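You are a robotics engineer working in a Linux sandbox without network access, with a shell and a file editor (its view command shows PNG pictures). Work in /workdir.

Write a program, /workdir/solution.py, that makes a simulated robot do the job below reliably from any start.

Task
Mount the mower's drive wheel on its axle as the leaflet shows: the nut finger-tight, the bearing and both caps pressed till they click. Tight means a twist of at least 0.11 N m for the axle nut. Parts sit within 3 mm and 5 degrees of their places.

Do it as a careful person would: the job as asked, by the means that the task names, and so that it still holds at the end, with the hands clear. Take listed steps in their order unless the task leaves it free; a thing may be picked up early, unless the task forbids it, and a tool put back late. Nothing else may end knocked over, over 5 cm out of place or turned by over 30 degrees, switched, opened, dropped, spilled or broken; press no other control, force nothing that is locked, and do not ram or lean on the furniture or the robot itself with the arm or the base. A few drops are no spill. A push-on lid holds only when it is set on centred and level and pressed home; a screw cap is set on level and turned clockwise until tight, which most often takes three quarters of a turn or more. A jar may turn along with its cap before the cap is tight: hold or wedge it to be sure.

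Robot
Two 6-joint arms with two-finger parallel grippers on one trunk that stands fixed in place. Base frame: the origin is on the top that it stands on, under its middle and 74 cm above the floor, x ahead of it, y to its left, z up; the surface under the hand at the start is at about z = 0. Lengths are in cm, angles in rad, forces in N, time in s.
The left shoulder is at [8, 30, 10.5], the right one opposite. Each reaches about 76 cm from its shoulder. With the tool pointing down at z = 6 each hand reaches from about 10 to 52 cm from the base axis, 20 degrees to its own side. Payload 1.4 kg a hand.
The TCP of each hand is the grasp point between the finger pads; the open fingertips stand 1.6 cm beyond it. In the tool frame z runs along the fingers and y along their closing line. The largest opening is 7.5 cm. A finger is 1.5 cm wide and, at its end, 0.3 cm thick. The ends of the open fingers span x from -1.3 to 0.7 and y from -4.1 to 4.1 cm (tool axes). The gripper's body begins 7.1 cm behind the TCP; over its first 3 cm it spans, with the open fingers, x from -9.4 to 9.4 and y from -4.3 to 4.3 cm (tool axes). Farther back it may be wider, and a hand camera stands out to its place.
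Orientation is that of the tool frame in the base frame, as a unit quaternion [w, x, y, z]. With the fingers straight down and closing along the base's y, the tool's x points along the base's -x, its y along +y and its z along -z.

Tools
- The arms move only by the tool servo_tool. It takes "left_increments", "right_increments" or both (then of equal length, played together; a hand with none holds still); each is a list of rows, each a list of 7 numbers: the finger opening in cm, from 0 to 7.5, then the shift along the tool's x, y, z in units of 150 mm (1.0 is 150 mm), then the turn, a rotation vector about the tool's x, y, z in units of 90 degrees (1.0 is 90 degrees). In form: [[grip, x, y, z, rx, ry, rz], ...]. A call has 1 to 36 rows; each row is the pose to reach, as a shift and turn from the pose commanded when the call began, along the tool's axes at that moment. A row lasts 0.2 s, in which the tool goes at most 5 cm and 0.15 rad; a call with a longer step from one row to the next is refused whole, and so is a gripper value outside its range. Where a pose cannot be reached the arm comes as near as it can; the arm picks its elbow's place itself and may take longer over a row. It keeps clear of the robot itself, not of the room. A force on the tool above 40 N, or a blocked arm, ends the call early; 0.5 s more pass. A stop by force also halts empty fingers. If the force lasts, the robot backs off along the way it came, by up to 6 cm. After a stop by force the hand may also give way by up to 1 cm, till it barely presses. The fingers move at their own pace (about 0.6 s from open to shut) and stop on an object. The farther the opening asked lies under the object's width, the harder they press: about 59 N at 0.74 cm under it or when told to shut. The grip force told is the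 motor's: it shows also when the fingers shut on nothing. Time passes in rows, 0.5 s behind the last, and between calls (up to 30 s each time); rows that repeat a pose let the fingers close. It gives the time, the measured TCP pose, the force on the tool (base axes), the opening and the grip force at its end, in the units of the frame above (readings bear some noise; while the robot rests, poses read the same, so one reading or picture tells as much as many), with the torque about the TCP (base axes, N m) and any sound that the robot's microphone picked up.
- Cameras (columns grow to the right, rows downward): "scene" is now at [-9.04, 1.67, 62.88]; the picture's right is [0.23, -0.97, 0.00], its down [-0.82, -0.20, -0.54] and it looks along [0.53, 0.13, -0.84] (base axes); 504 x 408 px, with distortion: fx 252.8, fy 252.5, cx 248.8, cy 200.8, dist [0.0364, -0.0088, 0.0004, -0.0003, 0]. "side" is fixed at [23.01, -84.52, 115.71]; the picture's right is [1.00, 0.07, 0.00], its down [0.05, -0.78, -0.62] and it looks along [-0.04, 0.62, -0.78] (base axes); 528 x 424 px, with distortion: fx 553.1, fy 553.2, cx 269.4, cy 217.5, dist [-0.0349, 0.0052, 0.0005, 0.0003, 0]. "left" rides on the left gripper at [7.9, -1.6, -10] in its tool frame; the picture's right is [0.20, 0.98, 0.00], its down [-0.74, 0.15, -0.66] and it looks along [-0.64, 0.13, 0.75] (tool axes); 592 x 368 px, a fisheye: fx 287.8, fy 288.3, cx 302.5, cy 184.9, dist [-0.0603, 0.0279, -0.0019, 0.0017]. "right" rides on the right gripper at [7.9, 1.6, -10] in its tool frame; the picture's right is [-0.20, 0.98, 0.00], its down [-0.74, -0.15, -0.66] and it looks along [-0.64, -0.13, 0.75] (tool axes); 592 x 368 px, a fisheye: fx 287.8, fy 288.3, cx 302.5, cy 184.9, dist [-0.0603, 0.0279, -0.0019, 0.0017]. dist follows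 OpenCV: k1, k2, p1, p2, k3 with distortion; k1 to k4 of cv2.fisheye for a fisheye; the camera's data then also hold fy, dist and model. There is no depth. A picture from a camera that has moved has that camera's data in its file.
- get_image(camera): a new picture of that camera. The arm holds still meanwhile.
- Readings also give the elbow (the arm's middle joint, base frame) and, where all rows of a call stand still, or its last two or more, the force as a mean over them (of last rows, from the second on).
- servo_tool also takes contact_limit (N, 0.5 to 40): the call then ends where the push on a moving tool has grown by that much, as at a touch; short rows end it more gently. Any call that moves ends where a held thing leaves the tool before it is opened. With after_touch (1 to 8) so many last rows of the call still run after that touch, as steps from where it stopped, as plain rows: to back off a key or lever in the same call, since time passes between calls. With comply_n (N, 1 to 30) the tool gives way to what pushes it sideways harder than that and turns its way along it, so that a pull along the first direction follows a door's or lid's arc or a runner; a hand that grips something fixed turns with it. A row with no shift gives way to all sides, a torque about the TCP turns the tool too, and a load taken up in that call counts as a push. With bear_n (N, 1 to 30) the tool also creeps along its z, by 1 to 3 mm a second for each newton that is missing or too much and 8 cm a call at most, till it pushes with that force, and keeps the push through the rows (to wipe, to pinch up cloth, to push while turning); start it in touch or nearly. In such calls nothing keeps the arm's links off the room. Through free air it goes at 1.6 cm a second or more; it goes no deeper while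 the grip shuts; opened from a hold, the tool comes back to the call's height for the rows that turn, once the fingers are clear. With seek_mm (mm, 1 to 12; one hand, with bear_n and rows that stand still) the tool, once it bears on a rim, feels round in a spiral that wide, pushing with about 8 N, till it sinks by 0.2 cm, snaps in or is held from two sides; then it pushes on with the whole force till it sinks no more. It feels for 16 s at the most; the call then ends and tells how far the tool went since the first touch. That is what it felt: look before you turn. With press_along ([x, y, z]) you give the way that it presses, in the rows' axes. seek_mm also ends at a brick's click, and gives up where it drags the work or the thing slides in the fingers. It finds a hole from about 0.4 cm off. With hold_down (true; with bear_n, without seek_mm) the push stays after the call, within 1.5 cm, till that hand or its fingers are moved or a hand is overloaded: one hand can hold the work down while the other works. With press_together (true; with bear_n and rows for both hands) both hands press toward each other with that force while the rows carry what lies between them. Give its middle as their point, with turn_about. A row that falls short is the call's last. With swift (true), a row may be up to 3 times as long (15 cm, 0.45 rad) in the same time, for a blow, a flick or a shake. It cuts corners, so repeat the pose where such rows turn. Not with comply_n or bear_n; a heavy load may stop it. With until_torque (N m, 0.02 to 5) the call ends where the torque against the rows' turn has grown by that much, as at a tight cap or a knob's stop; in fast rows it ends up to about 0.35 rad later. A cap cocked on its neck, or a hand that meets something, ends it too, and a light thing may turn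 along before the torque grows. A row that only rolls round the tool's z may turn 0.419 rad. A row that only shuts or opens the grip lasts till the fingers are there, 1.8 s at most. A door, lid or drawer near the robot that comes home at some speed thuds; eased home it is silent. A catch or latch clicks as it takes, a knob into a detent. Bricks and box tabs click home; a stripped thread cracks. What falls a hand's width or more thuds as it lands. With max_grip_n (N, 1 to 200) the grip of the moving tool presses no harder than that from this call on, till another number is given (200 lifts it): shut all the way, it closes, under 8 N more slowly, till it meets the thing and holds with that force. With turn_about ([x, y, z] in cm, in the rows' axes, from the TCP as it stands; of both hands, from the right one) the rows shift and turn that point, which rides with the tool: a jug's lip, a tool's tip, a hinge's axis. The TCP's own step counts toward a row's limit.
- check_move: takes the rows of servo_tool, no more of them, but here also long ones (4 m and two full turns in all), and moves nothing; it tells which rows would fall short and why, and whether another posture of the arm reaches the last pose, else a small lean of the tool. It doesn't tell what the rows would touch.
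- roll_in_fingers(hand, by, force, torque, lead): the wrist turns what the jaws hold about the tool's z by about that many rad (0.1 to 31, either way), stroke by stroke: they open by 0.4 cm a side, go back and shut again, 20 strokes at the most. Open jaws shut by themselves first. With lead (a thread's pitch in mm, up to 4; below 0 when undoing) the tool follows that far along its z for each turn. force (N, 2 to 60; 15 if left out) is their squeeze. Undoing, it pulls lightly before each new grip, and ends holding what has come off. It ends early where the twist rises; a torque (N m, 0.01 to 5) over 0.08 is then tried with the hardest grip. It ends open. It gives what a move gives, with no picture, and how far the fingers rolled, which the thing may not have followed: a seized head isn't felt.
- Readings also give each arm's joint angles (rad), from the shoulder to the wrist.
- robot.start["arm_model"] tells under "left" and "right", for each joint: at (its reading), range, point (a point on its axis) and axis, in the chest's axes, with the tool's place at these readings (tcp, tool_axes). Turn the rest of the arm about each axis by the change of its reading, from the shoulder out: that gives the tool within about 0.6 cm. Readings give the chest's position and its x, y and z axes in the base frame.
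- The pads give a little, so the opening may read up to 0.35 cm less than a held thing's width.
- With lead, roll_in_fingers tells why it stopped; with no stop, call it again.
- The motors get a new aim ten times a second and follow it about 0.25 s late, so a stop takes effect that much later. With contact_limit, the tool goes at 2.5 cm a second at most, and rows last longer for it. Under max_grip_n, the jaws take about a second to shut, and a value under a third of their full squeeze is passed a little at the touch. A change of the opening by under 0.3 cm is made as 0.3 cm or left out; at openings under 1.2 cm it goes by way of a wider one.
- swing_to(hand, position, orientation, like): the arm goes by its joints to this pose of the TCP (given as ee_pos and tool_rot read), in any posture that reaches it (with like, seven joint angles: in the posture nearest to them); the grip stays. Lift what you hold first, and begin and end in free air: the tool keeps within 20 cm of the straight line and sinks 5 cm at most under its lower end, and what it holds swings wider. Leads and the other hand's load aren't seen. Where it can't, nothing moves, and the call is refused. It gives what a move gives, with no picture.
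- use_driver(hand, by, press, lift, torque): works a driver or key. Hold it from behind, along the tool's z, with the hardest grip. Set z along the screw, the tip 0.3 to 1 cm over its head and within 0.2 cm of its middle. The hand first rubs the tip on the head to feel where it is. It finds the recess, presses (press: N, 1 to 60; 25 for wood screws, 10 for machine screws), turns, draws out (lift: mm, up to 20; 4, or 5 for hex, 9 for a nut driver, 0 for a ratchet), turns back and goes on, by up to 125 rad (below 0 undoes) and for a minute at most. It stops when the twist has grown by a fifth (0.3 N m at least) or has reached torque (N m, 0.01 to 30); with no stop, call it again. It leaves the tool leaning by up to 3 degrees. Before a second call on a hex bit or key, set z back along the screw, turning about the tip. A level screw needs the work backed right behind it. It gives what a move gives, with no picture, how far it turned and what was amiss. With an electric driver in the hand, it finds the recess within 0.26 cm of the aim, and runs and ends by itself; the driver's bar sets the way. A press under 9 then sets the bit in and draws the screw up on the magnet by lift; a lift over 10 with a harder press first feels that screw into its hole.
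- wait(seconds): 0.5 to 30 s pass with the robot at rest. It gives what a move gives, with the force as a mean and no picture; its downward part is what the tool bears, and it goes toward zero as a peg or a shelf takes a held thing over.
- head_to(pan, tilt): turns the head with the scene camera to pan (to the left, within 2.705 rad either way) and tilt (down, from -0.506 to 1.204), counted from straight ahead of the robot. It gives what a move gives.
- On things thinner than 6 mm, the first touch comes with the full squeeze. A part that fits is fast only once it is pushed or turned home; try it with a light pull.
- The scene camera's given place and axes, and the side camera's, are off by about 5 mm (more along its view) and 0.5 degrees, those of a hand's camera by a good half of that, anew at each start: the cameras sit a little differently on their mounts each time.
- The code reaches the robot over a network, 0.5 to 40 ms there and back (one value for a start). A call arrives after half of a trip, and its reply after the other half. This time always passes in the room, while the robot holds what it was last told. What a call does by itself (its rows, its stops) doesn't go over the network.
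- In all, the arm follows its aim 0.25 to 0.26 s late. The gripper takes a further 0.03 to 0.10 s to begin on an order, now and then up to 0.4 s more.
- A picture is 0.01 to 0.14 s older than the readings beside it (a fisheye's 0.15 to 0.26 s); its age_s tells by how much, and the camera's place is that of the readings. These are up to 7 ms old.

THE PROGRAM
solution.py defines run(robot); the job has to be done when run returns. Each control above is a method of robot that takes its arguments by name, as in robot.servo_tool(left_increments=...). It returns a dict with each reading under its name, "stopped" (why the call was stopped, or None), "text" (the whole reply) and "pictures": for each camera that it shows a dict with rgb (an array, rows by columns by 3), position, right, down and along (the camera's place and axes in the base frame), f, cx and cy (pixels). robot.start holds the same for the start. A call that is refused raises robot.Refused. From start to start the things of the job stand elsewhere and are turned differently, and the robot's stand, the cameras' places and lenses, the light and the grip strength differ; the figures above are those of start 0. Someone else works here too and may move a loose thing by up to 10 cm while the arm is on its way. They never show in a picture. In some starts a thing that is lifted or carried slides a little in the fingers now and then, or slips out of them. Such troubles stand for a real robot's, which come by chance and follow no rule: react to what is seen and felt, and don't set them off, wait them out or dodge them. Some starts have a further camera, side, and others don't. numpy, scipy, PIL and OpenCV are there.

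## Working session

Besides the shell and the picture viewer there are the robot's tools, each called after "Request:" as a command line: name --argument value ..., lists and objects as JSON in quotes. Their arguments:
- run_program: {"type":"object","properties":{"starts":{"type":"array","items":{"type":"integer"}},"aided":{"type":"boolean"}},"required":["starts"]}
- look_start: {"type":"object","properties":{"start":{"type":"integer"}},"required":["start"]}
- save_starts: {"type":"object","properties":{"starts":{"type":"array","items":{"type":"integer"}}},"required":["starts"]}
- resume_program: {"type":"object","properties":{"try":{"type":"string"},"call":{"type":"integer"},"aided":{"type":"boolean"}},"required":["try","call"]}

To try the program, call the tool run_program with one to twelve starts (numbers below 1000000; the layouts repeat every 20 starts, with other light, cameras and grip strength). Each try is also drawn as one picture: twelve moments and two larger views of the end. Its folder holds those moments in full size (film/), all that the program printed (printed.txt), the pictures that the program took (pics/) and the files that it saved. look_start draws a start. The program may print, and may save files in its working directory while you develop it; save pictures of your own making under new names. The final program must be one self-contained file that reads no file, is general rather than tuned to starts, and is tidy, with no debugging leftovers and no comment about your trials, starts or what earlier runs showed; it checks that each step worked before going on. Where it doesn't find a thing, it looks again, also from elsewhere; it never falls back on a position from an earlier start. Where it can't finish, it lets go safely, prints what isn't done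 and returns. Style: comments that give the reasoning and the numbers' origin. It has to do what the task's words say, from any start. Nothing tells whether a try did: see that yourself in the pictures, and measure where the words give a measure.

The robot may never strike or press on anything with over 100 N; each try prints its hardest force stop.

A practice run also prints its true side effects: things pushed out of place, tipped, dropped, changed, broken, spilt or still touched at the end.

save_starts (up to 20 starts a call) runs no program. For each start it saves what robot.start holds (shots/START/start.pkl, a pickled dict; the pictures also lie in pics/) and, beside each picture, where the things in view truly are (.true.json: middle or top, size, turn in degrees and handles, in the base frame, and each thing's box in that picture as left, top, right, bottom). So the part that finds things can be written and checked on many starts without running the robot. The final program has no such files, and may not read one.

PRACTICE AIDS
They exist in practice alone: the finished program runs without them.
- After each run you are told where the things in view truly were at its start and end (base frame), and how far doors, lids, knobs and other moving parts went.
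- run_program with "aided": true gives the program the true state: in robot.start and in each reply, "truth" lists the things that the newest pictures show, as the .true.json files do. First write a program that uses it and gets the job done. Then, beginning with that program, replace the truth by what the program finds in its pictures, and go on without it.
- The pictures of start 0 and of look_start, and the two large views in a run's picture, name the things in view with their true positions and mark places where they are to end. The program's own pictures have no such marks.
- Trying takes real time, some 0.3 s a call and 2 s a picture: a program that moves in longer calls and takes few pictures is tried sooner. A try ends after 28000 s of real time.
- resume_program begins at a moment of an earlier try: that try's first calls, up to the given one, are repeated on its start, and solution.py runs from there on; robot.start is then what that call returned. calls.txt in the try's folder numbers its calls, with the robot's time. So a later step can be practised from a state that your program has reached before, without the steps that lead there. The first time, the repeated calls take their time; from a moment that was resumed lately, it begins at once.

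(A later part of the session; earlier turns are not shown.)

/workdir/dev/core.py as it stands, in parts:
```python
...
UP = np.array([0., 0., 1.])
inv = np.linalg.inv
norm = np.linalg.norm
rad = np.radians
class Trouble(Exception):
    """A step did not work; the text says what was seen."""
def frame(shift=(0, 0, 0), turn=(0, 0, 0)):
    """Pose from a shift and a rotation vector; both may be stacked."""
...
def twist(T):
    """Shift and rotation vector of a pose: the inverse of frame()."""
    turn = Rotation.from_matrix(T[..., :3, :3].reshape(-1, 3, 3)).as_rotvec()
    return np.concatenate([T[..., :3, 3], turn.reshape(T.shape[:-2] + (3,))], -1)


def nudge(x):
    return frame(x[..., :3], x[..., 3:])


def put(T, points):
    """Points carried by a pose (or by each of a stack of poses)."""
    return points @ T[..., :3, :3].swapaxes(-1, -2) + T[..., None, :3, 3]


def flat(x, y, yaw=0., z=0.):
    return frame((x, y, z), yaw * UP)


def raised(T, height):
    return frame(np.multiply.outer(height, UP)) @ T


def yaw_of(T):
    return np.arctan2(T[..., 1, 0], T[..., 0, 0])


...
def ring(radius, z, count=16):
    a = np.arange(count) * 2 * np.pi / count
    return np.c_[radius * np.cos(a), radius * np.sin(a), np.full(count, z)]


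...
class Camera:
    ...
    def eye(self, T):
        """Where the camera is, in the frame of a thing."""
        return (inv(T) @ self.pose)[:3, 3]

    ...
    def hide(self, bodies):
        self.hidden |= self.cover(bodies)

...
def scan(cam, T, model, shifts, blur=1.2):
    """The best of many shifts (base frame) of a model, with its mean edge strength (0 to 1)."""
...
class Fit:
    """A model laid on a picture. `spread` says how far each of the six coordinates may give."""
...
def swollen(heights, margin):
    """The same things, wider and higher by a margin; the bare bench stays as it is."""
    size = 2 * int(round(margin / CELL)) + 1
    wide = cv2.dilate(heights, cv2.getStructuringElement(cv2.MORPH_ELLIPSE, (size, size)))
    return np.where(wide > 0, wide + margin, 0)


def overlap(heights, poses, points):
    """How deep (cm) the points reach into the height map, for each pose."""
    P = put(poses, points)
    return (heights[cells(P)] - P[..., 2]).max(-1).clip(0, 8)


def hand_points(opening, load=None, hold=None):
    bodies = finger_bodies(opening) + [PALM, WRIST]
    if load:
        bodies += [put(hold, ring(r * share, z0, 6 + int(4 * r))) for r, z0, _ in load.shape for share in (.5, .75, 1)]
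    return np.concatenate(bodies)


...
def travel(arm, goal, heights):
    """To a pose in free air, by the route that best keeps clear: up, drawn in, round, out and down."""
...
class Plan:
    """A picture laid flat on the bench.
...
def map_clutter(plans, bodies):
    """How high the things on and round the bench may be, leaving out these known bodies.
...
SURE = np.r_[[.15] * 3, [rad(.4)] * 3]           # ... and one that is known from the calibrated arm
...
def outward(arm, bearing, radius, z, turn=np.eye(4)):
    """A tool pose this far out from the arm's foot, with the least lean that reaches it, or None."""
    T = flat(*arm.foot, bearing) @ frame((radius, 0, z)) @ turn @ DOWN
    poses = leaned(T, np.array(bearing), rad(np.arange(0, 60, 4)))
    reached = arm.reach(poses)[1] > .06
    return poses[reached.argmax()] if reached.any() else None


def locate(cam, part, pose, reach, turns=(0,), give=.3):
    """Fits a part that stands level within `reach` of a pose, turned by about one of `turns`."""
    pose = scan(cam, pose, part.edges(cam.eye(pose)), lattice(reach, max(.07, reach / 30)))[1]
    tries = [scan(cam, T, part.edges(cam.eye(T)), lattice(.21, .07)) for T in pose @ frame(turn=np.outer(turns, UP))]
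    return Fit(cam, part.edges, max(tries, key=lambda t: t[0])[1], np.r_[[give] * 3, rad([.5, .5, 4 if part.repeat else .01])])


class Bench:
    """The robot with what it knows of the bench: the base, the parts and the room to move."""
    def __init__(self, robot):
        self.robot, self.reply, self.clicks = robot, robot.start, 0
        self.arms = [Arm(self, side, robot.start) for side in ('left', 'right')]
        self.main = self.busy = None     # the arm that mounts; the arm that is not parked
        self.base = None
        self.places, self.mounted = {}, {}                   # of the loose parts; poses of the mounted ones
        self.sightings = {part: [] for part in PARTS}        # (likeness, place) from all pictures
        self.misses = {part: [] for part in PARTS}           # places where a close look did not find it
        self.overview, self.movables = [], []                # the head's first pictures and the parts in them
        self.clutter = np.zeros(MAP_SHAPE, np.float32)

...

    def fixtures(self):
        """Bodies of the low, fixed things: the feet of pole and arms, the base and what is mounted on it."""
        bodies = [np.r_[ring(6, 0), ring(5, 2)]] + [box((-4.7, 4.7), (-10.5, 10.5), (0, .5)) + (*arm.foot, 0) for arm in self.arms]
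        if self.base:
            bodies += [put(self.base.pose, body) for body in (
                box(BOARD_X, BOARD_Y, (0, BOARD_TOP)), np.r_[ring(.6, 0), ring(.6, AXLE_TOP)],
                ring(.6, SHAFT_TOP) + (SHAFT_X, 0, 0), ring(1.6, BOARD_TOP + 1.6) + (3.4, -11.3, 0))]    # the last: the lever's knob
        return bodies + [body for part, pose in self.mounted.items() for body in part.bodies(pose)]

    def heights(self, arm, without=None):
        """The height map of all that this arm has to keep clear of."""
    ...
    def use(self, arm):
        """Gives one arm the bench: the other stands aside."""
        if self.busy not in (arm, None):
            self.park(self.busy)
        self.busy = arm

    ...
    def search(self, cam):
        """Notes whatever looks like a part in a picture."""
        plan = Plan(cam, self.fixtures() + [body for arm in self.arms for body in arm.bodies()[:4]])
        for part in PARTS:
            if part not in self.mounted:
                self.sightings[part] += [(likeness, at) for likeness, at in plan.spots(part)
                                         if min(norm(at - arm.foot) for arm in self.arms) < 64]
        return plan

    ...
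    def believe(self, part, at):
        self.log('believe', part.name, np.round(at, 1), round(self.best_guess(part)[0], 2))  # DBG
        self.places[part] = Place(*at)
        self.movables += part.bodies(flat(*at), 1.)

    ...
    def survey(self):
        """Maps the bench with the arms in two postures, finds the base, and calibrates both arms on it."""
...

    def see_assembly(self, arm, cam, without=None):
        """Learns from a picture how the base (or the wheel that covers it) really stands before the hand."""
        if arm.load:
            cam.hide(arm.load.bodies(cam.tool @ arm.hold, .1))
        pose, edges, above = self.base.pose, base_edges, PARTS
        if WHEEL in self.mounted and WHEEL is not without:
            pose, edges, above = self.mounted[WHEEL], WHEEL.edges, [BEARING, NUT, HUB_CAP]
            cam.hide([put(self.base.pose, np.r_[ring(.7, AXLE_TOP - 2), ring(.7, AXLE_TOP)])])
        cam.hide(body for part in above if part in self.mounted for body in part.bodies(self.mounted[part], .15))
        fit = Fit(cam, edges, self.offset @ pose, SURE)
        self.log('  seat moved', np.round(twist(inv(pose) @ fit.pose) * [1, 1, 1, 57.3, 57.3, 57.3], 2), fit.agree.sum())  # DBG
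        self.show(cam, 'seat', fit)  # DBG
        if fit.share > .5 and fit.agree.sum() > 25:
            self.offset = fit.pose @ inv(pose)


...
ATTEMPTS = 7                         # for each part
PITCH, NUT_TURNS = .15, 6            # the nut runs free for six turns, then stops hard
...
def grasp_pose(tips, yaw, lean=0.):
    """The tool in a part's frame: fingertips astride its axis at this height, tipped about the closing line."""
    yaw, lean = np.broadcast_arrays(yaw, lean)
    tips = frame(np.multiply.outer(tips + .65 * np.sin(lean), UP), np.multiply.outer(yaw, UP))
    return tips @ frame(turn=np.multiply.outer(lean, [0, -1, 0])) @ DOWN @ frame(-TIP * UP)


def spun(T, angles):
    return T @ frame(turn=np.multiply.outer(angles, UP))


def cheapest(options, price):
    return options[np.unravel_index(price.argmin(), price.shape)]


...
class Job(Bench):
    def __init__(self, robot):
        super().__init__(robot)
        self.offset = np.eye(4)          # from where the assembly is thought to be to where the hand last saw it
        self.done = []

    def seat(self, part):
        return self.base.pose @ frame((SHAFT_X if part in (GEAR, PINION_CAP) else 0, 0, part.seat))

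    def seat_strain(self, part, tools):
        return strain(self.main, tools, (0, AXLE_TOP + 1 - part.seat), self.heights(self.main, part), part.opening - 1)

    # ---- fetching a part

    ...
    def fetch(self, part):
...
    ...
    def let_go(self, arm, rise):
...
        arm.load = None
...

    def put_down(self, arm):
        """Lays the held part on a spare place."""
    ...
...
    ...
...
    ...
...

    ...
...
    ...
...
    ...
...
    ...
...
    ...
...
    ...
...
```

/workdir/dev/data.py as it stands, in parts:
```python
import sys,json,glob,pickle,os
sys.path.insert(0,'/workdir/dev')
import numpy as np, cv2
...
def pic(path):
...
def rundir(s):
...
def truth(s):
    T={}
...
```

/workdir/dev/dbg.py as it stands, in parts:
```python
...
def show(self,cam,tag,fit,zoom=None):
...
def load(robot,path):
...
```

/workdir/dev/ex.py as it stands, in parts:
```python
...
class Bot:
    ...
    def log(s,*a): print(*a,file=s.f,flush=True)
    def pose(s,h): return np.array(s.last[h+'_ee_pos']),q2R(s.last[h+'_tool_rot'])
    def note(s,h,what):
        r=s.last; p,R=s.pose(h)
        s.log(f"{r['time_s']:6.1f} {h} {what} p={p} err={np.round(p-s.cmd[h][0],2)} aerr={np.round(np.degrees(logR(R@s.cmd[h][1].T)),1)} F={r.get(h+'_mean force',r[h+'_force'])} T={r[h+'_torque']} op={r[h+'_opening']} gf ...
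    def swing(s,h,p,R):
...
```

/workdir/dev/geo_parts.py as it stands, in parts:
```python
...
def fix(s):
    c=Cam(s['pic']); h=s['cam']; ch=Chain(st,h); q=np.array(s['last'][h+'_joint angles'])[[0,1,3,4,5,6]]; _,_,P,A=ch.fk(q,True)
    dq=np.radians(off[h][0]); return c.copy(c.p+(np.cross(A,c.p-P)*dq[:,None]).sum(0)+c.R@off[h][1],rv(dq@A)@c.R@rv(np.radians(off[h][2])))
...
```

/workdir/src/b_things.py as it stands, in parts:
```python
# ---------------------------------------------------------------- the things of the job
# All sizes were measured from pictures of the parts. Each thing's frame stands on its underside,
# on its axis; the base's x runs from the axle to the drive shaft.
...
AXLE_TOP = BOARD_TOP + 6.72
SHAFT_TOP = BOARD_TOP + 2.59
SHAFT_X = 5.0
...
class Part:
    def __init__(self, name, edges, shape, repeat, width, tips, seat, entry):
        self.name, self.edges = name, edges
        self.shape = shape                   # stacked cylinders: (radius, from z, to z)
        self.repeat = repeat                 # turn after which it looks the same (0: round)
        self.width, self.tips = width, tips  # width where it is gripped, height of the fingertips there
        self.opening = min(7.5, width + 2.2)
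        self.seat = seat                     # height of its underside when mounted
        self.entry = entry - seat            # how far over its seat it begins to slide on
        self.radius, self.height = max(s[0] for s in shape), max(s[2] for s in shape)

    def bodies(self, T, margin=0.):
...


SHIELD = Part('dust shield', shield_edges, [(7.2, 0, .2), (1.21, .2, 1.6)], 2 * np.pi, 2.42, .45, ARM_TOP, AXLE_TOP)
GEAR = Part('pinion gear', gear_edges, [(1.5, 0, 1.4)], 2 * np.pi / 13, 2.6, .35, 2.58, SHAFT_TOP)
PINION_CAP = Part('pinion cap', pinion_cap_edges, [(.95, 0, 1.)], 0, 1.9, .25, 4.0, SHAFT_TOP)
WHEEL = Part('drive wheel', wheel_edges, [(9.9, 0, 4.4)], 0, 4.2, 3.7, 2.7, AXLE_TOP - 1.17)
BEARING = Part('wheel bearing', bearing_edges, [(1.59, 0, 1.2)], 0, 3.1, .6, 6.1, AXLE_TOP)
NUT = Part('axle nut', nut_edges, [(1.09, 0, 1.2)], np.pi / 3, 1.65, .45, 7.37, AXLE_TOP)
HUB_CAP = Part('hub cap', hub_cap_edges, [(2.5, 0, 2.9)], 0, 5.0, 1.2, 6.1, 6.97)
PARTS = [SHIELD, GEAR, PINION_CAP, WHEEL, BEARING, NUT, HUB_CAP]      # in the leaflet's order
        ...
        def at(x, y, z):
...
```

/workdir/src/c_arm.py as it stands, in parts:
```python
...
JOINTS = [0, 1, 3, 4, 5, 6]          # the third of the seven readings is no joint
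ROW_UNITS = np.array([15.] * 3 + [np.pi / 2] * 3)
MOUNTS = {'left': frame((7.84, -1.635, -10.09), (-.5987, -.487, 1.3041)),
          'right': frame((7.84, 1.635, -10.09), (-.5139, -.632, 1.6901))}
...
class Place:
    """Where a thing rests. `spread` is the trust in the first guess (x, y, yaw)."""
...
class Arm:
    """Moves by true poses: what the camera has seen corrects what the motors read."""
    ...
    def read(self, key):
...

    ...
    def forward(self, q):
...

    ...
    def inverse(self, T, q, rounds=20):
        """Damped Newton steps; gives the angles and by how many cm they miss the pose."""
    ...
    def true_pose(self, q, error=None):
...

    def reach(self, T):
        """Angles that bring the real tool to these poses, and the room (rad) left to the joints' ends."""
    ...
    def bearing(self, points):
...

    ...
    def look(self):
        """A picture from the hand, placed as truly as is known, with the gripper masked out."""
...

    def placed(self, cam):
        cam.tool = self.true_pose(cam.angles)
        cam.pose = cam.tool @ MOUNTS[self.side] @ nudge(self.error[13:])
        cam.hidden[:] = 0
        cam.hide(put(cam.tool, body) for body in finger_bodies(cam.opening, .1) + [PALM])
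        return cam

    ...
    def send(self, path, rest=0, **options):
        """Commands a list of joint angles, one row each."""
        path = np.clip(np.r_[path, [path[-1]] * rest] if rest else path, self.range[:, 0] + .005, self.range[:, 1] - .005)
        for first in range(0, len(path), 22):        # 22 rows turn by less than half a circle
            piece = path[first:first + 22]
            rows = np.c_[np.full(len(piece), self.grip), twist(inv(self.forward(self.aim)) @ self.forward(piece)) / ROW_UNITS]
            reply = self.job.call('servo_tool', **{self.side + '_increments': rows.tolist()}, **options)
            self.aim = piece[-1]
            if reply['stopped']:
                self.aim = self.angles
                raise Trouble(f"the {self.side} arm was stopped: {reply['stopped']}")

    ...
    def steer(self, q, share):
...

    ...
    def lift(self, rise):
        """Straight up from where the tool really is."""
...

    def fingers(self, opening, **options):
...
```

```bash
        price = np.abs(distance - 27) / 2 + 1.5 * (6 - room).clip(0) + norm(spots - self.base.at[:2], axis=1) / 5
        return frame(np.c_[spots, 0 * distance][good]), price[good]

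    def choose(self, part, arms, ferried):
        """Arm and grasp for a part, and whether it can go on so. If not, it is first moved to a spare place."""
        options = []
        if self.main in arms:
            grasps, price = self.grasps(self.main, part)
            placing = self.seat_strain(part, self.seat(part) @ grasps)
            # Only the shield must go on at one turn; the nut is turned with the fingers straight down.
            price = price + (placing if part is SHIELD else placing.min(1, keepdims=True))
            price[1 if part is NUT else 3:] = np.inf
            options.append((price.min() - min(placing.min(), 50), self.main, cheapest(grasps, price), True))
        if not ferried and not (options and options[0][0] < 25):
            for arm in arms:
                grasps, price = self.grasps(arm, part)
                spots, comfort = self.spare_places(arm, part)
                putting = strain(arm, spots[:, None, None] @ grasps[:, ::2], (0, 3), self.heights(arm, part), part.opening)
                price = price + (putting.min(2) + comfort[:, None]).min(0, initial=np.inf)[:, None]
                options.append((price.min(), arm, cheapest(grasps, price), False))
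        self.log('choose', part.name, [(round(o[0]), o[1].side, o[3]) if o[0] < 1e9 else None for o in options])  # DBG
        price, arm, grasp, direct = min(options, key=lambda option: option[0])
        if not np.isfinite(price):
            self.misses[part].append(self.places.pop(part).at[:2])
            raise Trouble(f'the {part.name} lies out of reach')
        return arm, grasp, direct

    def fetch(self, part):
        """Gets a part into the main hand."""
        above = part.height - part.tips + .7             # the fingertips clear its top
        for ferried in (False, True):
            self.find(part)
            arm, grasp, _ = self.choose(part, [self.main] if ferried else [arm for arm in self.arms if arm.views], ferried)
            self.use(arm)
            arm.grip = part.opening
            travel(arm, raised(self.places[part].pose @ grasp, above + 2.3), self.heights(arm))
            self.sight(arm, part, True)
            _, grasp, direct = self.choose(part, [arm], ferried)         # now its place and turn are known
            travel(arm, raised(self.places[part].pose @ grasp, above + 1), self.heights(arm))
            arm.settle(raised(self.places[part].pose @ grasp, above), .2, 2)
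            self.sight(arm, part, False)
            self.pick(arm, part, grasp)
            if direct:
                return
            self.put_down(arm)

    def pick(self, arm, part, grasp):
        place = self.places[part]
        arm.settle(place.pose @ grasp, .1)
        arm.fingers(0)
        arm.load, arm.hold = part, inv(arm.pose) @ place.pose
        self.see_load(arm, arm.look(), .2)
        del self.places[part]
        for seen in self.sightings.values():
            seen[:] = [s for s in seen if norm(s[1] - place.at[:2]) > part.radius + 1]
        self.sightings[part].clear()
        arm.lift(3)
        self.see_load(arm, arm.look())

    def let_go(self, arm, rise):
        arm.fingers(arm.read('opening') + 1.3)
        arm.load = None
        arm.lift(rise)

    def put_down(self, arm):
        """Lays the held part on a spare place."""
        part, heights = arm.load, self.heights(arm)
        spots, price = self.spare_places(arm, part)
        targets = spun(spots[:, None], rad(np.arange(0, 360, 20)))
        price = price[:, None] + strain(arm, targets @ inv(arm.hold), (0, 3), heights, part.opening)
        if part is SHIELD:               # turned about as it will be mounted
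            price += 2 * np.abs(wrap(yaw_of(targets) - self.base.at[2]))
        if not np.isfinite(price).any():
            raise Trouble(f'there is no room to put the {part.name} down')
        target = cheapest(targets, price)
        travel(arm, raised(target @ inv(arm.hold), 2.5), heights)
        self.see_load(arm, arm.look())
        self.lower(arm, target, [1.3, .6], True)
        self.lower(arm, target, [-.3])
        pose = arm.pose @ arm.hold
        self.places[part] = Place(*pose[:2, 3], yaw_of(pose))
        self.let_go(arm, part.height - part.tips + 2.5)

    # ---- setting a part on

    def lower(self, arm, seat, heights, steer=False):
        """Takes the held part down through these heights over a seat; gives the height that it got to."""
        for height in heights:
            goal = seat @ frame(height * UP) @ inv(arm.hold)
            arm.line(goal, .5, rest=1)
            self.log(f'  lower {height:.2f} at', np.round(twist(inv(seat) @ arm.pose @ arm.hold) * [1, 1, 1, 57.3, 57.3, 57.3], 2), 'F', arm.read('force'))  # DBG
            if steer:
                arm.steer(arm.reach(goal)[0], .6)
        return self.height(arm, seat)

    def height(self, arm, seat):
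        return (inv(seat) @ arm.pose @ arm.hold)[2, 3]

    def hover(self, part):
        """Brings the held part over its seat, just clear of where it enters; gives that seat as the hand sees it."""
        arm, seat = self.main, self.seat(part)
        if part is not SHIELD:
            seats = spun(seat, rad(np.arange(0, 360, 10)))
            price = self.seat_strain(part, seats @ inv(arm.hold))
            if part is NUT:              # with the wrist wound back for a long first stroke
                price -= 4 * arm.reach(seats @ inv(arm.hold))[0][:, 5].clip(None, 1.8)
            seat = cheapest(seats, price)
        over = max(part.entry + 2.2, AXLE_TOP + 1 - part.seat if part in (WHEEL, HUB_CAP) else 0)
        travel(arm, raised(self.offset @ seat, over) @ inv(arm.hold), self.heights(arm))
        # Going down in short steps keeps the joints' friction one-sided, so that it can be steered out.
        for gaps in ([], [1.6, 1.2, .85]):
            self.lower(arm, self.offset @ seat, part.entry + np.array(gaps), True)
            cam = arm.look()
            self.see_load(arm, cam)
            self.see_assembly(arm, cam)
        self.lower(arm, self.offset @ seat, part.entry + np.array([.6, .35]), True)
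        return self.offset @ seat

    def rub(self, seat, height, radius, turn=0.):
        """Circles the held part round under a light push, so that it drops in if it sits on a rim."""
        arm, a = self.main, np.linspace(0, 2 * np.pi, 13)
        circle = frame(np.c_[radius * np.cos(a), radius * np.sin(a), 0 * a + height], np.outer(turn * np.sin(a), UP))
        poses = seat @ np.r_[circle, [frame(height * UP)]] @ inv(arm.hold)
        arm.follow(arm.reach(poses)[0], .2, .02, rest=1)
        self.log(f'  rub {radius} {turn:.2f} at', np.round(twist(inv(seat) @ arm.pose @ arm.hold) * [1, 1, 1, 57.3, 57.3, 57.3], 2), 'F', arm.read('force'))  # DBG

    def slide_on(self, seat, entry, rubs):
        """Takes the held part past the height where it enters."""
        arm, low = self.main, max(entry - 1.1, -.5)
        self.lower(arm, seat, [entry - .1, low])
        for rub in [*rubs, None]:
            if self.height(arm, seat) < entry - .5:
                return
            if rub:
                self.rub(seat, low, *rub)
        raise Trouble(f'the {arm.load.name} does not slide on')

    def press(self):
        """Presses ever harder (the fits take 5 to 25 N) and tells whether it clicked."""
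        arm = self.main
        for force in (10, 16, 22, 28, 34):
            if self.clicks:
                break
            arm.bear(force)
            self.log('  press', force, np.round(twist(arm.pose), 2), 'F', arm.read('force'), arm.read('torque'), 'clicks', self.clicks)  # DBG
        arm.bear(1)
        return self.clicks > 0

    def set_on(self, part, attempt):
        """Puts the held part on its seat and lets go; the caps are pressed home in the same grip."""
        arm, seat = self.main, self.hover(part)
        self.clicks = 0
        if part.entry > .5 and part is not NUT:
            self.slide_on(seat, part.entry, [(.3,), (.5,), (.75,)])
        else:                            # these enter too little to tell it by their height
            self.lower(arm, seat, part.entry + np.array([0, -.4, -.9]))
            if attempt:
                self.rub(seat, part.entry - .9, .45)
        if part is SHIELD:               # its side hole has to pass over the shaft
            self.lower(arm, seat, [SHAFT_TOP - part.seat + 1.5, SHAFT_TOP - part.seat + .5], True)
            self.slide_on(seat, SHAFT_TOP - part.seat, [(0, rad(2.5)), (0, rad(6))])
        if part is NUT:
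            return self.start_nut(seat)
        # The bearing is let go 0.6 cm early, where the fingertips meet the hub; it drops the rest.
        rest = .6 if part is BEARING else 0
        height = self.lower(arm, seat, [rest - .6])
        for _ in range(2):
            if height > rest + .5:       # the wheel's teeth may sit on the pinion's
                self.rub(seat, rest - .4, .2, rad(8))
                height = self.height(arm, seat)
        if height > rest + .5:
            raise Trouble(f'the {part.name} stops {height:.1f} cm over its seat')
        if part in (PINION_CAP, HUB_CAP) and not self.press() and attempt < 2:
            raise Trouble(f'the {part.name} does not click')
        self.let_go(arm, max(AXLE_TOP - part.seat, part.height) - part.tips - rest + 1.5)

    def inspect(self, part):
        """Looks at the assembly from over the axle; a part that is on its seat then counts as mounted."""
        arm, seat = self.main, self.seat(part)
        self.use(arm)
        self.mounted[part] = seat
        arm.grip = 7.5
        travel(arm, outward(arm, arm.bearing(self.base.pose[:3, 3]), norm(self.base.at[:2] - arm.foot), 13.5), self.heights(arm))
        cam = arm.look()
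        self.see_assembly(arm, cam, part)
        fits = [locate(arm.placed(cam), part, raised(self.offset @ seat, rise), .2, np.arange(0, part.repeat + .01, rad(5)), .1)
                for rise in ([0, .3, .6, .9] if part in (BEARING, NUT) else [0])]
        fit = max(fits, key=lambda fit: fit.share)
        self.show(cam, 'seated ' + part.name, fit)  # DBG
        self.log('  seated', np.round(twist(inv(self.offset @ seat) @ fit.pose) * [1, 1, 1, 57.3, 57.3, 57.3], 2))  # DBG
        if fit.share < .45:
            del self.mounted[part]
            raise Trouble(f'the {part.name} is not on its seat')
        return fit.pose

    def press_top(self, part):
        """Presses a seated part home with the fingertips, which for the bearing stand astride the axle."""
        arm, seat = self.main, self.offset @ self.seat(part)
        grasps = grasp_pose(part.height, rad(np.arange(0, 360, 10)))
        arm.hold = inv(cheapest(grasps, self.seat_strain(part, seat @ grasps)))
        arm.grip = 1.9 if part is BEARING else 0.
        travel(arm, raised(seat, 3) @ inv(arm.hold), self.heights(arm))
        self.lower(arm, seat, [2.3, 1.8, 1.3, .9], True)
        self.lower(arm, seat, [.3, -.6])
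        clicked = self.press()
        arm.lift(3)
        if not clicked:
            raise Trouble(f'the {part.name} does not click')

    # ---- the nut

    def stroke(self, nut, start, end, pace=.12, **options):
        """Turns the hand about the nut's axis, clockwise from above for growing angles."""
        arm = self.main
        q, room = arm.reach(spun(nut, -np.linspace(start, end, 13)) @ inv(arm.hold))
        if room.min() < 0:
            raise Trouble('the wrist cannot turn so far')
        arm.follow(q, turn=pace, rest=1, **options)
        self.log(f'  stroke {np.degrees(start):.0f} {np.degrees(end):.0f}', np.round(twist(inv(nut) @ arm.pose @ arm.hold) * [1, 1, 1, 57.3, 57.3, 57.3], 2), arm.read('force'), arm.read('torque'), arm.read('opening'), 'j5', np.round(arm.angles[5], 2), np.round((arm.aim - arm.angles)[5] * 1e3))  # DBG

    def start_nut(self, seat):
        """Gives the nut half a turn under a light push, and lets go once a light pull shows that it has caught."""
        arm = self.main
        nut = raised(seat, self.height(arm, seat))
        self.stroke(raised(nut, -.5), 0, np.pi)
        nut = spun(nut, -np.pi)
        if self.lower(arm, nut, [1.2]) > .45:
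            raise Trouble('the axle nut has not caught its thread')
        self.lower(arm, nut, [0])
        self.let_go(arm, 2.5)

    def tighten(self, nut):
        """Runs the nut down in strokes of a third of a turn, then draws it up by its torque."""
        arm, sweep = self.main, rad(120)
        arm.hold = inv(grasp_pose(NUT.tips + .05, np.pi / 2))
        starts = spun(nut, rad(np.arange(0, 360, 60)))
        nut = cheapest(starts, np.abs(arm.reach(starts @ inv(arm.hold))[0][:, 5] - sweep / 2))
        seat = self.offset @ self.seat(NUT)
        arm.grip = 3.3
        travel(arm, raised(nut, 2.5) @ inv(arm.hold), self.heights(arm))
        self.lower(arm, nut, [1.5, .7, 0], True)
        for _ in range(3 * (NUT_TURNS + 3)):
            arm.fingers(0)
            if not NUT.width - .45 < arm.read('opening') < NUT.width + .4:
                raise Trouble('the axle nut is not between the fingers')
            # The stop comes within 0.03 rad and the arm halts 0.25 s late, so the last two turns go slowly.
            left = (nut[2, 3] - seat[2, 3]) / PITCH
            try:
                self.stroke(raised(nut, -.15), 0, sweep, .12 if left > 2.5 else .035, until_torque=.15)
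            except Trouble:
                if self.draw_up():
                    return self.let_go(arm, 3)
                raise
            nut = raised(nut, -PITCH / 3 if left > -.5 else 0)
            arm.fingers(3.3)
            self.stroke(nut, sweep, 0)
            arm.steer(arm.reach(nut @ inv(arm.hold))[0], .4)
        raise Trouble('the axle nut does not come tight')

    def draw_up(self):
        """Turns the gripped nut on in small steps, each worth 0.1 N m on a tight nut; tells whether it got tight."""
        arm = self.main
        here, arm.lag = arm.pose, np.zeros(6)
        for angle in np.arange(2, 16) * .012:
            arm.follow([arm.reach(spun(here, angle))[0]], rest=3)
            self.log('  draw', round(angle, 3), arm.read('torque'), arm.read('opening'), np.round((arm.aim - arm.angles)[5] * 1e3))  # DBG
            if arm.read('torque')[2] > TIGHT and abs(arm.read('opening') - NUT.width) < .4:
                arm.follow([arm.angles], rest=1)
                return True
        return False

    # ---- the steps in their order

    def recover(self):
        """Gets the working hand free after a mishap, keeping a part only if it is well gripped."""
        arm = self.busy
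        if arm is None:
            return
        arm.follow([arm.angles - arm.lag], rest=1)
        if not arm.holds:
            arm.load = None
            arm.fingers(max(arm.read('opening') + 1.3, 3))
        pose = arm.pose
        lowest = (pose @ arm.hold)[2, 3] if arm.load else pose[2, 3] - TIP
        at_axle = self.base and norm(pose[:2, 3] - self.base.at[:2]) < 7
        arm.lift(np.clip((AXLE_TOP + 1 if at_axle else 4) - lowest, .5, 8))

    def mount(self, part):
        brought = False                  # whether it may be on its seat already
        for attempt in range(ATTEMPTS):
            try:
                if attempt:
                    self.recover()
                if self.busy not in (self.main, None) and self.busy.load:
                    self.put_down(self.busy)
                if not brought or self.main.load:
                    if not self.main.load:
                        self.fetch(part)
                    brought = True
                    self.set_on(part, attempt)
                brought = False
                pose = self.inspect(part)
                brought = True
                if part is NUT:
                    self.tighten(pose)
                elif part in (PINION_CAP, BEARING, HUB_CAP) and not self.clicks:
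                    self.press_top(part)
                return self.done.append(part)
            except Trouble as trouble:
                print(f'{part.name}: {trouble}')
                self.log('TROUBLE', part.name, trouble)  # DBG
        raise Trouble(f'the {part.name} could not be mounted')

    def withdraw(self):
        """Leaves the hands empty and clear of the work."""
        self.recover()
        if self.busy and self.busy.load:
            self.put_down(self.busy)
        if self.busy:
            self.park(self.busy)


def run(robot):
    job = Job(robot)
    try:
        job.survey()
        for part in PARTS:
            job.save('before_' + part.name.replace(' ', '_'))  # DBG
            job.mount(part)
    except Trouble as trouble:
        print('Stopped:', trouble)
    try:
        job.withdraw()
    except Trouble as trouble:
        print('The hands could not be put away:', trouble)
    left = [part.name for part in PARTS if part not in job.done]
    print('Not mounted: ' + ', '.join(left) if left else 'The drive wheel is mounted.')
E
git init -q . 2>/dev/null; mv src/f_job.py src/f_bench.py; sed -i '1i from itertools import chain\n' src/a_geometry.py; python3 build.py; python3 -m pyflakes dev/core.py 2>&1 | head; wc -l dev/core.py; rm -rf .git
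```

```text
python3.13: No module named pyflakes
1508 dev/core.py
```

```bash
cd /workdir && cat > dev/ed.py <<'E'
def sub(p,pairs):
    p='/workdir/src/'+p; s=open(p).read()
    for a,b in pairs:
        assert s.count(a)==1,(p,a,s.count(a))
        s=s.replace(a,b)
    open(p,'w').write(s)
def between(p,a,b,new):
    p='/workdir/src/'+p; s=open(p).read(); assert s.count(a)==1,(a,s.count(a)); i=s.index(a); j=s.index(b,i+1) if b else len(s)
    open(p,'w').write(s[:i]+new+s[j:])
E
python3 - <<'E'
import sys; sys.path.insert(0,'/workdir/dev')
from ed import *
sub('c_arm.py',[("        cam.pose = cam.tool @ MOUNTS[self.side] @ nudge(self.error[13:])\n","        cam.pose = self.camera_pose(cam.angles)\n"),
("    def placed(self, cam):\n","    def camera_pose(self, q):\n        return self.true_pose(q) @ MOUNTS[self.side] @ nudge(self.error[13:])\n\n    def placed(self, cam):\n")])
sub('f_bench.py',[("Plan(cam, self.fixtures() + [body for arm in self.arms for body in arm.bodies()[:4]])","Plan(cam, self.fixtures())"),
("        self.base = None\n","        self.base = None\n        self.last_look = None            # the main arm's angles, and the base's pose before its camera then\n"),
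("    def fixtures(self):\n","""    def seat(self, part):
        \"\"\"Where a part belongs. Counting from the last close look takes out the arm's error thereabouts.\"\"\"
        base = self.main.camera_pose(self.last_look[0]) @ self.last_look[1] if self.last_look else self.base.pose
        return base @ part.place

    def fixtures(self):
""")])
between('f_bench.py',"    def see_assembly(",None,'''    def see_assembly(self, cam, doubtful=None):
        """Learns from a picture how the base (or the wheel that covers it) really stands before the main hand."""
        arm = self.main
        if arm.load:
            cam.hide(arm.load.bodies(cam.tool @ arm.hold, .1))
        place, edges, above = np.eye(4), base_edges, PARTS
        if WHEEL in self.mounted and WHEEL is not doubtful:
            place, edges, above = WHEEL.place, WHEEL.edges, [BEARING, NUT, HUB_CAP]
            cam.hide([put(self.base.pose, np.r_[ring(.7, AXLE_TOP - 2), ring(.7, AXLE_TOP)])])
        cam.hide(body for part in above if part in self.mounted for body in part.bodies(self.seat(part), .15))
        fit = Fit(cam, edges, self.base.pose @ place, SURE, (6, 4, 3, 2, 1.5))
        self.log('  seat moved', np.round(twist(inv(self.base.pose @ place) @ fit.pose) * [1, 1, 1, 57.3, 57.3, 57.3], 2), fit.agree.sum())  # DBG
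        self.show(cam, 'seat', fit)  # DBG
        if fit.share > .5 and fit.agree.sum() > 25:
            self.last_look = cam.angles, inv(cam.pose) @ fit.pose @ inv(place)
''')
sub('f_bench.py',[("        self.places, self.mounted = {}, {}                   # of the loose parts; poses of the mounted ones\n",
"        self.places, self.mounted = {}, set()                # where the loose parts lie; those that are on their seats\n"),
("[body for part, pose in self.mounted.items() for body in part.bodies(pose)]","[body for part in self.mounted for body in part.bodies(self.base.pose @ part.place)]")])
sub('b_things.py',[("repeat, width, tips, seat, entry):","repeat, width, tips, seat, entry, x=0.):"),
("        self.entry = entry - seat  ","        self.place = frame((x, 0, seat))     # ... and its pose on the base\n        self.entry = entry - seat  "),
("2.58, SHAFT_TOP)","2.58, SHAFT_TOP, SHAFT_X)"),("4.0, SHAFT_TOP)","4.0, SHAFT_TOP, SHAFT_X)")])
between('g_job.py',"        self.offset = np.eye(4)","    def seat_strain(",'''        self.nut_turns = NUT_TURNS       # those still to go
        self.done = []

''')
between('g_job.py',"    def hover(self, part):","    def rub(",'''    def hover(self, part):
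        """Brings the held part over its seat, just clear of where it enters; gives that seat as the hand sees it."""
        arm, turn = self.main, 0.
        if part is not SHIELD:
            turns = rad(np.arange(0, 360, 10))
            tools = spun(self.seat(part), turns) @ inv(arm.hold)
            price = self.seat_strain(part, tools)
            if part is NUT:              # with the wrist wound back for a long first stroke
                price -= 4 * arm.reach(tools)[0][:, 5].clip(None, 1.8)
            turn = cheapest(turns, price)
        over = max(part.entry + 2.2, AXLE_TOP + 1 - part.seat if part in (WHEEL, HUB_CAP) else 0)
        travel(arm, raised(spun(self.seat(part), turn), over) @ inv(arm.hold), self.heights(arm))
        # Going down in short steps keeps the joints' friction one-sided, so that it can be steered out.
        for gaps in ([1.7, 1.25, .9], [.6, .35]):
            cam = arm.look()
            self.see_load(arm, cam)
            self.see_assembly(cam)
            seat = spun(self.seat(part), turn)
            self.lower(arm, seat, part.entry + np.array(gaps), True)
        return seat

''')
between('g_job.py',"    def inspect(self, part):","    def press_top(",'''    def inspect(self, part):
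        """Looks at the assembly from over the axle; gives the part's pose if it is on its seat, else None."""
        arm = self.main
        self.use(arm)
        self.mounted.add(part)
        arm.grip = 7.5
        travel(arm, outward(arm, arm.bearing(self.base.pose[:3, 3]), norm(self.base.at[:2] - arm.foot), 13.5), self.heights(arm))
        cam = arm.look()
        self.see_assembly(cam, part)
        pose = self.seat(part)
        if part in (BEARING, NUT):       # these may still stand up to 1 cm high
            pose = scan(arm.placed(cam), pose, part.edges(cam.eye(pose)), np.outer(np.arange(0, 1.1, .04), UP))[1]
        fit = locate(arm.placed(cam), part, pose, .25, np.arange(0, part.repeat + .01, rad(5)) if part is not SHIELD else [0], .1)
        self.show(cam, 'seated ' + part.name, fit)  # DBG
        self.log('  seated', np.round(twist(inv(self.seat(part)) @ fit.pose) * [1, 1, 1, 57.3, 57.3, 57.3], 2))  # DBG
        if fit.share > .45:
            return fit.pose
        self.mounted.remove(part)

''')
sub('g_job.py',[("arm, seat = self.main, self.offset @ self.seat(part)\n        grasps","arm, seat = self.main, self.seat(part)\n        grasps"),
("def set_on(self, part, attempt):","def set_on(self, part, earlier_tries):"),("            if attempt:\n                self.rub(","            if earlier_tries:\n                self.rub("),
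("not self.press() and attempt < 2:","not self.press() and earlier_tries < 2:"),
("        self.lower(arm, nut, [0])\n        self.let_go(arm, 2.5)\n","        self.lower(arm, nut, [0])\n        self.let_go(arm, 2.5)\n        self.nut_turns = NUT_TURNS - .5\n")])
between('g_job.py',"    def tighten(self, nut):","    def draw_up(",'''    def tighten(self, seen):
        """Runs the nut down in strokes of a third of a turn, then draws it up by its torque."""
        arm, sweep, angle = self.main, rad(120), 0.
        arm.hold = inv(grasp_pose(NUT.tips + .05, np.pi / 2))
        flats = spun(self.seat(NUT), yaw_of(inv(self.seat(NUT)) @ seen) + rad(np.arange(0, 360, 60)))
        seat = cheapest(flats, np.abs(arm.reach(flats @ inv(arm.hold))[0][:, 5] - sweep / 2))
        nut = raised(seat, PITCH * max(self.nut_turns, 0))
        arm.grip = 3.3
        travel(arm, raised(nut, 2.5) @ inv(arm.hold), self.heights(arm))
        self.lower(arm, nut, [1.5, .7, 0], True)
        for _ in range(5 * NUT_TURNS):
            arm.fingers(0)
            if abs(arm.read('opening') - NUT.width) > .4:
                raise Trouble('the axle nut is not between the fingers')
            try:                         # the arm halts 0.25 s late, so the last turns go slowly
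                self.stroke(raised(nut, -.15), angle, sweep, .12 if self.nut_turns > 1.9 else .03, until_torque=.15)
            except Trouble:
                if self.draw_up():
                    return self.let_go(arm, 3)
                angle = min(-yaw_of(inv(nut) @ arm.pose @ arm.hold), sweep)
                continue
            self.nut_turns, angle = self.nut_turns - 1 / 3, 0.
            nut = raised(seat, PITCH * max(self.nut_turns, 0))
            arm.fingers(3.3)
            self.stroke(nut, sweep, 0)
            arm.steer(arm.reach(nut @ inv(arm.hold))[0], .4)
        raise Trouble('the axle nut does not come tight')

''')
between('g_job.py',"    def mount(self, part):","    def withdraw(",'''    def mount(self, part):
        """One step of the leaflet. Each attempt begins from how things stand after the last."""
        tries, self.clicks = 0, 0
        for attempt in range(ATTEMPTS):
            try:
                if attempt:
                    self.recover()
                if self.busy not in (self.main, None) and self.busy.load:
                    self.put_down(self.busy)
                pose = self.inspect(part) if tries and not self.main.load else None
                if pose is None:
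                    if not self.main.load:
                        self.fetch(part)
                    tries += 1
                    self.set_on(part, tries - 1)
                    pose = self.inspect(part)
                if pose is None:
                    raise Trouble(f'the {part.name} is not on its seat')
                if part is NUT:
                    self.tighten(pose)
                elif part in (PINION_CAP, BEARING, HUB_CAP) and not self.clicks:
                    self.press_top(part)
                return self.done.append(part)
            except Trouble as trouble:
                print('Trouble:', trouble)
                self.log('TROUBLE', part.name, trouble)  # DBG
        raise Trouble(f'the {part.name} could not be mounted')

''')
E
python3 build.py; sed -i 's/^Job.log=log.*/Bench.log=log; Bench.note=note; Bench.record=record; Bench.show=show; Bench.save=save/' dev/dbg.py
cat > dev/dry.py <<'E'
import sys; sys.path.insert(0,'/workdir/dev')
from data import *
import core,time
from core import *
np.set_printoptions(suppress=True,precision=2,linewidth=220)
V='-v' in sys.argv
class Fake:
    class Refused(Exception): pass
    def __init__(s,n):
        s.n=n; s.start=pickle.load(open(f'/workdir/shots/{n}/start.pkl','rb')); s.r={k:v for k,v in s.start.items() if k!='pictures'}; s.shots=0; s.calls=0; s.pan=0
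    def head_to(s,pan,tilt): s.pan=pan; return dict(s.r)
    def get_image(s,camera):
        s.shots+=1
        if s.shots<=3 or s.n==12: return {'pictures':s.start['pictures']}
        return {'pictures':{'scene':pic(rundir(s.n)+'/pics/%s_scene.png'%{0:'007',.8:'009',-.8:'005'}[s.pan])}}
    def servo_tool(s,**k):
        s.calls+=1; side='left' if 'left_increments' in k else 'right'; rows=np.array(k[side+'_increments']); arm=[a for a in s.job.arms if a.side==side][0]
        P=np.r_[[np.eye(4)],nudge(rows[:,1:]*ROW_UNITS)]; st=twist(inv(P[:-1])@P[1:])
        if norm(st[:,:3],axis=1).max()>5 or norm(st[:,3:],axis=1).max()>.15: raise s.Refused(f'long row {norm(st[:,:3],axis=1).max():.1f} {norm(st[:,3:],axis=1).max():.2f}')
        q=arm.aim
        for p in P[1:]: q=arm.inverse(arm.forward(arm.aim)@p,q)[0]
        q=q-arm.lag; T=arm.forward(q); a=np.zeros(7); a[JOINTS]=q
        s.r=dict(s.r); s.r.update({side+'_ee_pos':T[:3,3].tolist(),side+'_tool_rot':np.roll(Rotation.from_matrix(T[:3,:3]).as_quat(),1).tolist(),side+'_joint angles':a.tolist(),side+'_opening':rows[-1,0] or s.job.current.width-.1,'stopped':None})
        return s.r
out=[]
def log(self,*a):
    if V: print(*a)
    if a[0] in('choose','TROUBLE'): out.append(' '.join(map(str,a[1:])).replace("'",'').replace('True','T').replace('False','F').replace(', ',',').replace('left','L').replace('right','R'))
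    if a[0]=='  travel' and a[2]>400: out.append(f'!travel {a[2]} {a[3][-1]}')
Bench.log=log; Bench.note=Bench.record=Bench.show=Bench.save=lambda *a:None
class Dry(Job):
    def measure_arm(s,arm,base):
        s.use(arm); heights=s.heights(arm); axle=base.pose[:3,3]; distance=norm(axle[:2]-arm.foot); n=0
        for back, aside, z, yaw, lean, tip in ((0, 0, 15, 0, 0, 0), (5, 0, 20, 0, 25, 0), (0, 5, 14, -20, 0, 12),(0, 0, 13.5, -70, 0, 0), (10, 0, 12, 0, 0, 0), (0, 0, 13.5, 70, 0, 0)):
            turn = frame((0, aside, 0), rad([-tip, -lean, 0])) @ flat(0, 0, rad(yaw) * (1 if distance < 42 else .5))
            goal = outward(arm, arm.bearing(axle), max(min(distance, 38) - back, 17), z, turn)
            if goal is None or overlap(swollen(heights, 1.5), goal, hand_points(7.5)) > 0: continue
            n+=1
        out.append(f'{arm.side}:{n}'); arm.views=[1]
    def find(s,part):
        if part not in s.places:
            s.believe(part,np.array(s.T[part.name]['centre'][:2])); s.clutter=map_clutter(s.overview,s.fixtures()+s.movables); out.append('?'+part.name)
    def sight(s,arm,part,first):
        if first and part not in s.got:
            t=s.T[part.name]; s.places[part]=Place(*t['centre'][:2],rad(t['yaw']+{SHIELD:90,NUT:30}.get(part,0))); s.got.add(part)
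    def see_load(s,*a): pass
    def see_assembly(s,*a): pass
    def press(s): s.clicks=1; return True
    def start_nut(s,seat):
        s.stroke(seat,0,np.pi); s.let_go(s.main,2.5)
    def tighten(s,seen):
        arm=s.main; arm.hold = inv(grasp_pose(NUT.tips + .05, np.pi / 2)); sweep=rad(120)
        flats = spun(s.seat(NUT), rad(np.arange(0, 360, 60))); seat = cheapest(flats, np.abs(arm.reach(flats @ inv(arm.hold))[0][:, 5] - sweep / 2))
        travel(arm, raised(seat, 3.3) @ inv(arm.hold), s.heights(arm)); s.stroke(seat,0,sweep); arm.lift(3)
    def inspect(s,part):
        arm=s.main; s.mounted.add(part); arm.grip=7.5
        travel(arm, outward(arm, arm.bearing(s.base.pose[:3, 3]), norm(s.base.at[:2] - arm.foot), 13.5), s.heights(arm)); return s.seat(part)
Arm.look=lambda s:None
for n in [int(a) for a in sys.argv[1:] if a!='-v']:
    t=time.time(); r=Fake(n); job=r.job=Dry(r); job.T=truth(n); job.got=set(); out.clear()
    for p in PARTS: job.T.setdefault(p.name,dict(centre=[57.1,-54],yaw=0))
    try:
        job.survey(); out.append('park '+str([round(np.degrees(a.bearing(a.pose[:3,3]))) for a in job.arms]))
        for p in PARTS: job.current=p; out.append('|'); job.mount(p)
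        job.withdraw()
    except Trouble as e: out.append('STOP '+str(e))
    txt=' '.join(out)
    for p in PARTS: txt=txt.replace(p.name+' [','[')
    print(n,txt,r.calls,round(time.time()-t),flush=True)
E
cd dev; python3 dry.py 3 2>&1 | tail -20
```

```text
3 !travel 18353 [11.2, 49.3, 15.0] right:6 left:6 park [75, -75] | [(8,L,T)] [(12,L,T)] | [(5,L,T)] [(5,L,T)] | [(53,L,T),(56,L,F),(920,R,F)] [(138,L,T),(58,L,F)] [(4,L,T)] [(4,L,T)] | [(7,L,T)] [(7,L,T)] | [None,(18,L,F),(10,R,F)] [(10,R,F)] [(952,L,T)] [(44,L,T)] | [None,None,(11,R,F)] [(11,R,F)] [(914,L,T)] [(6,L,T)] | [None,None,(11,R,F)] [(11,R,F)] [(913,L,T)] [(5,L,T)] 218 48
```

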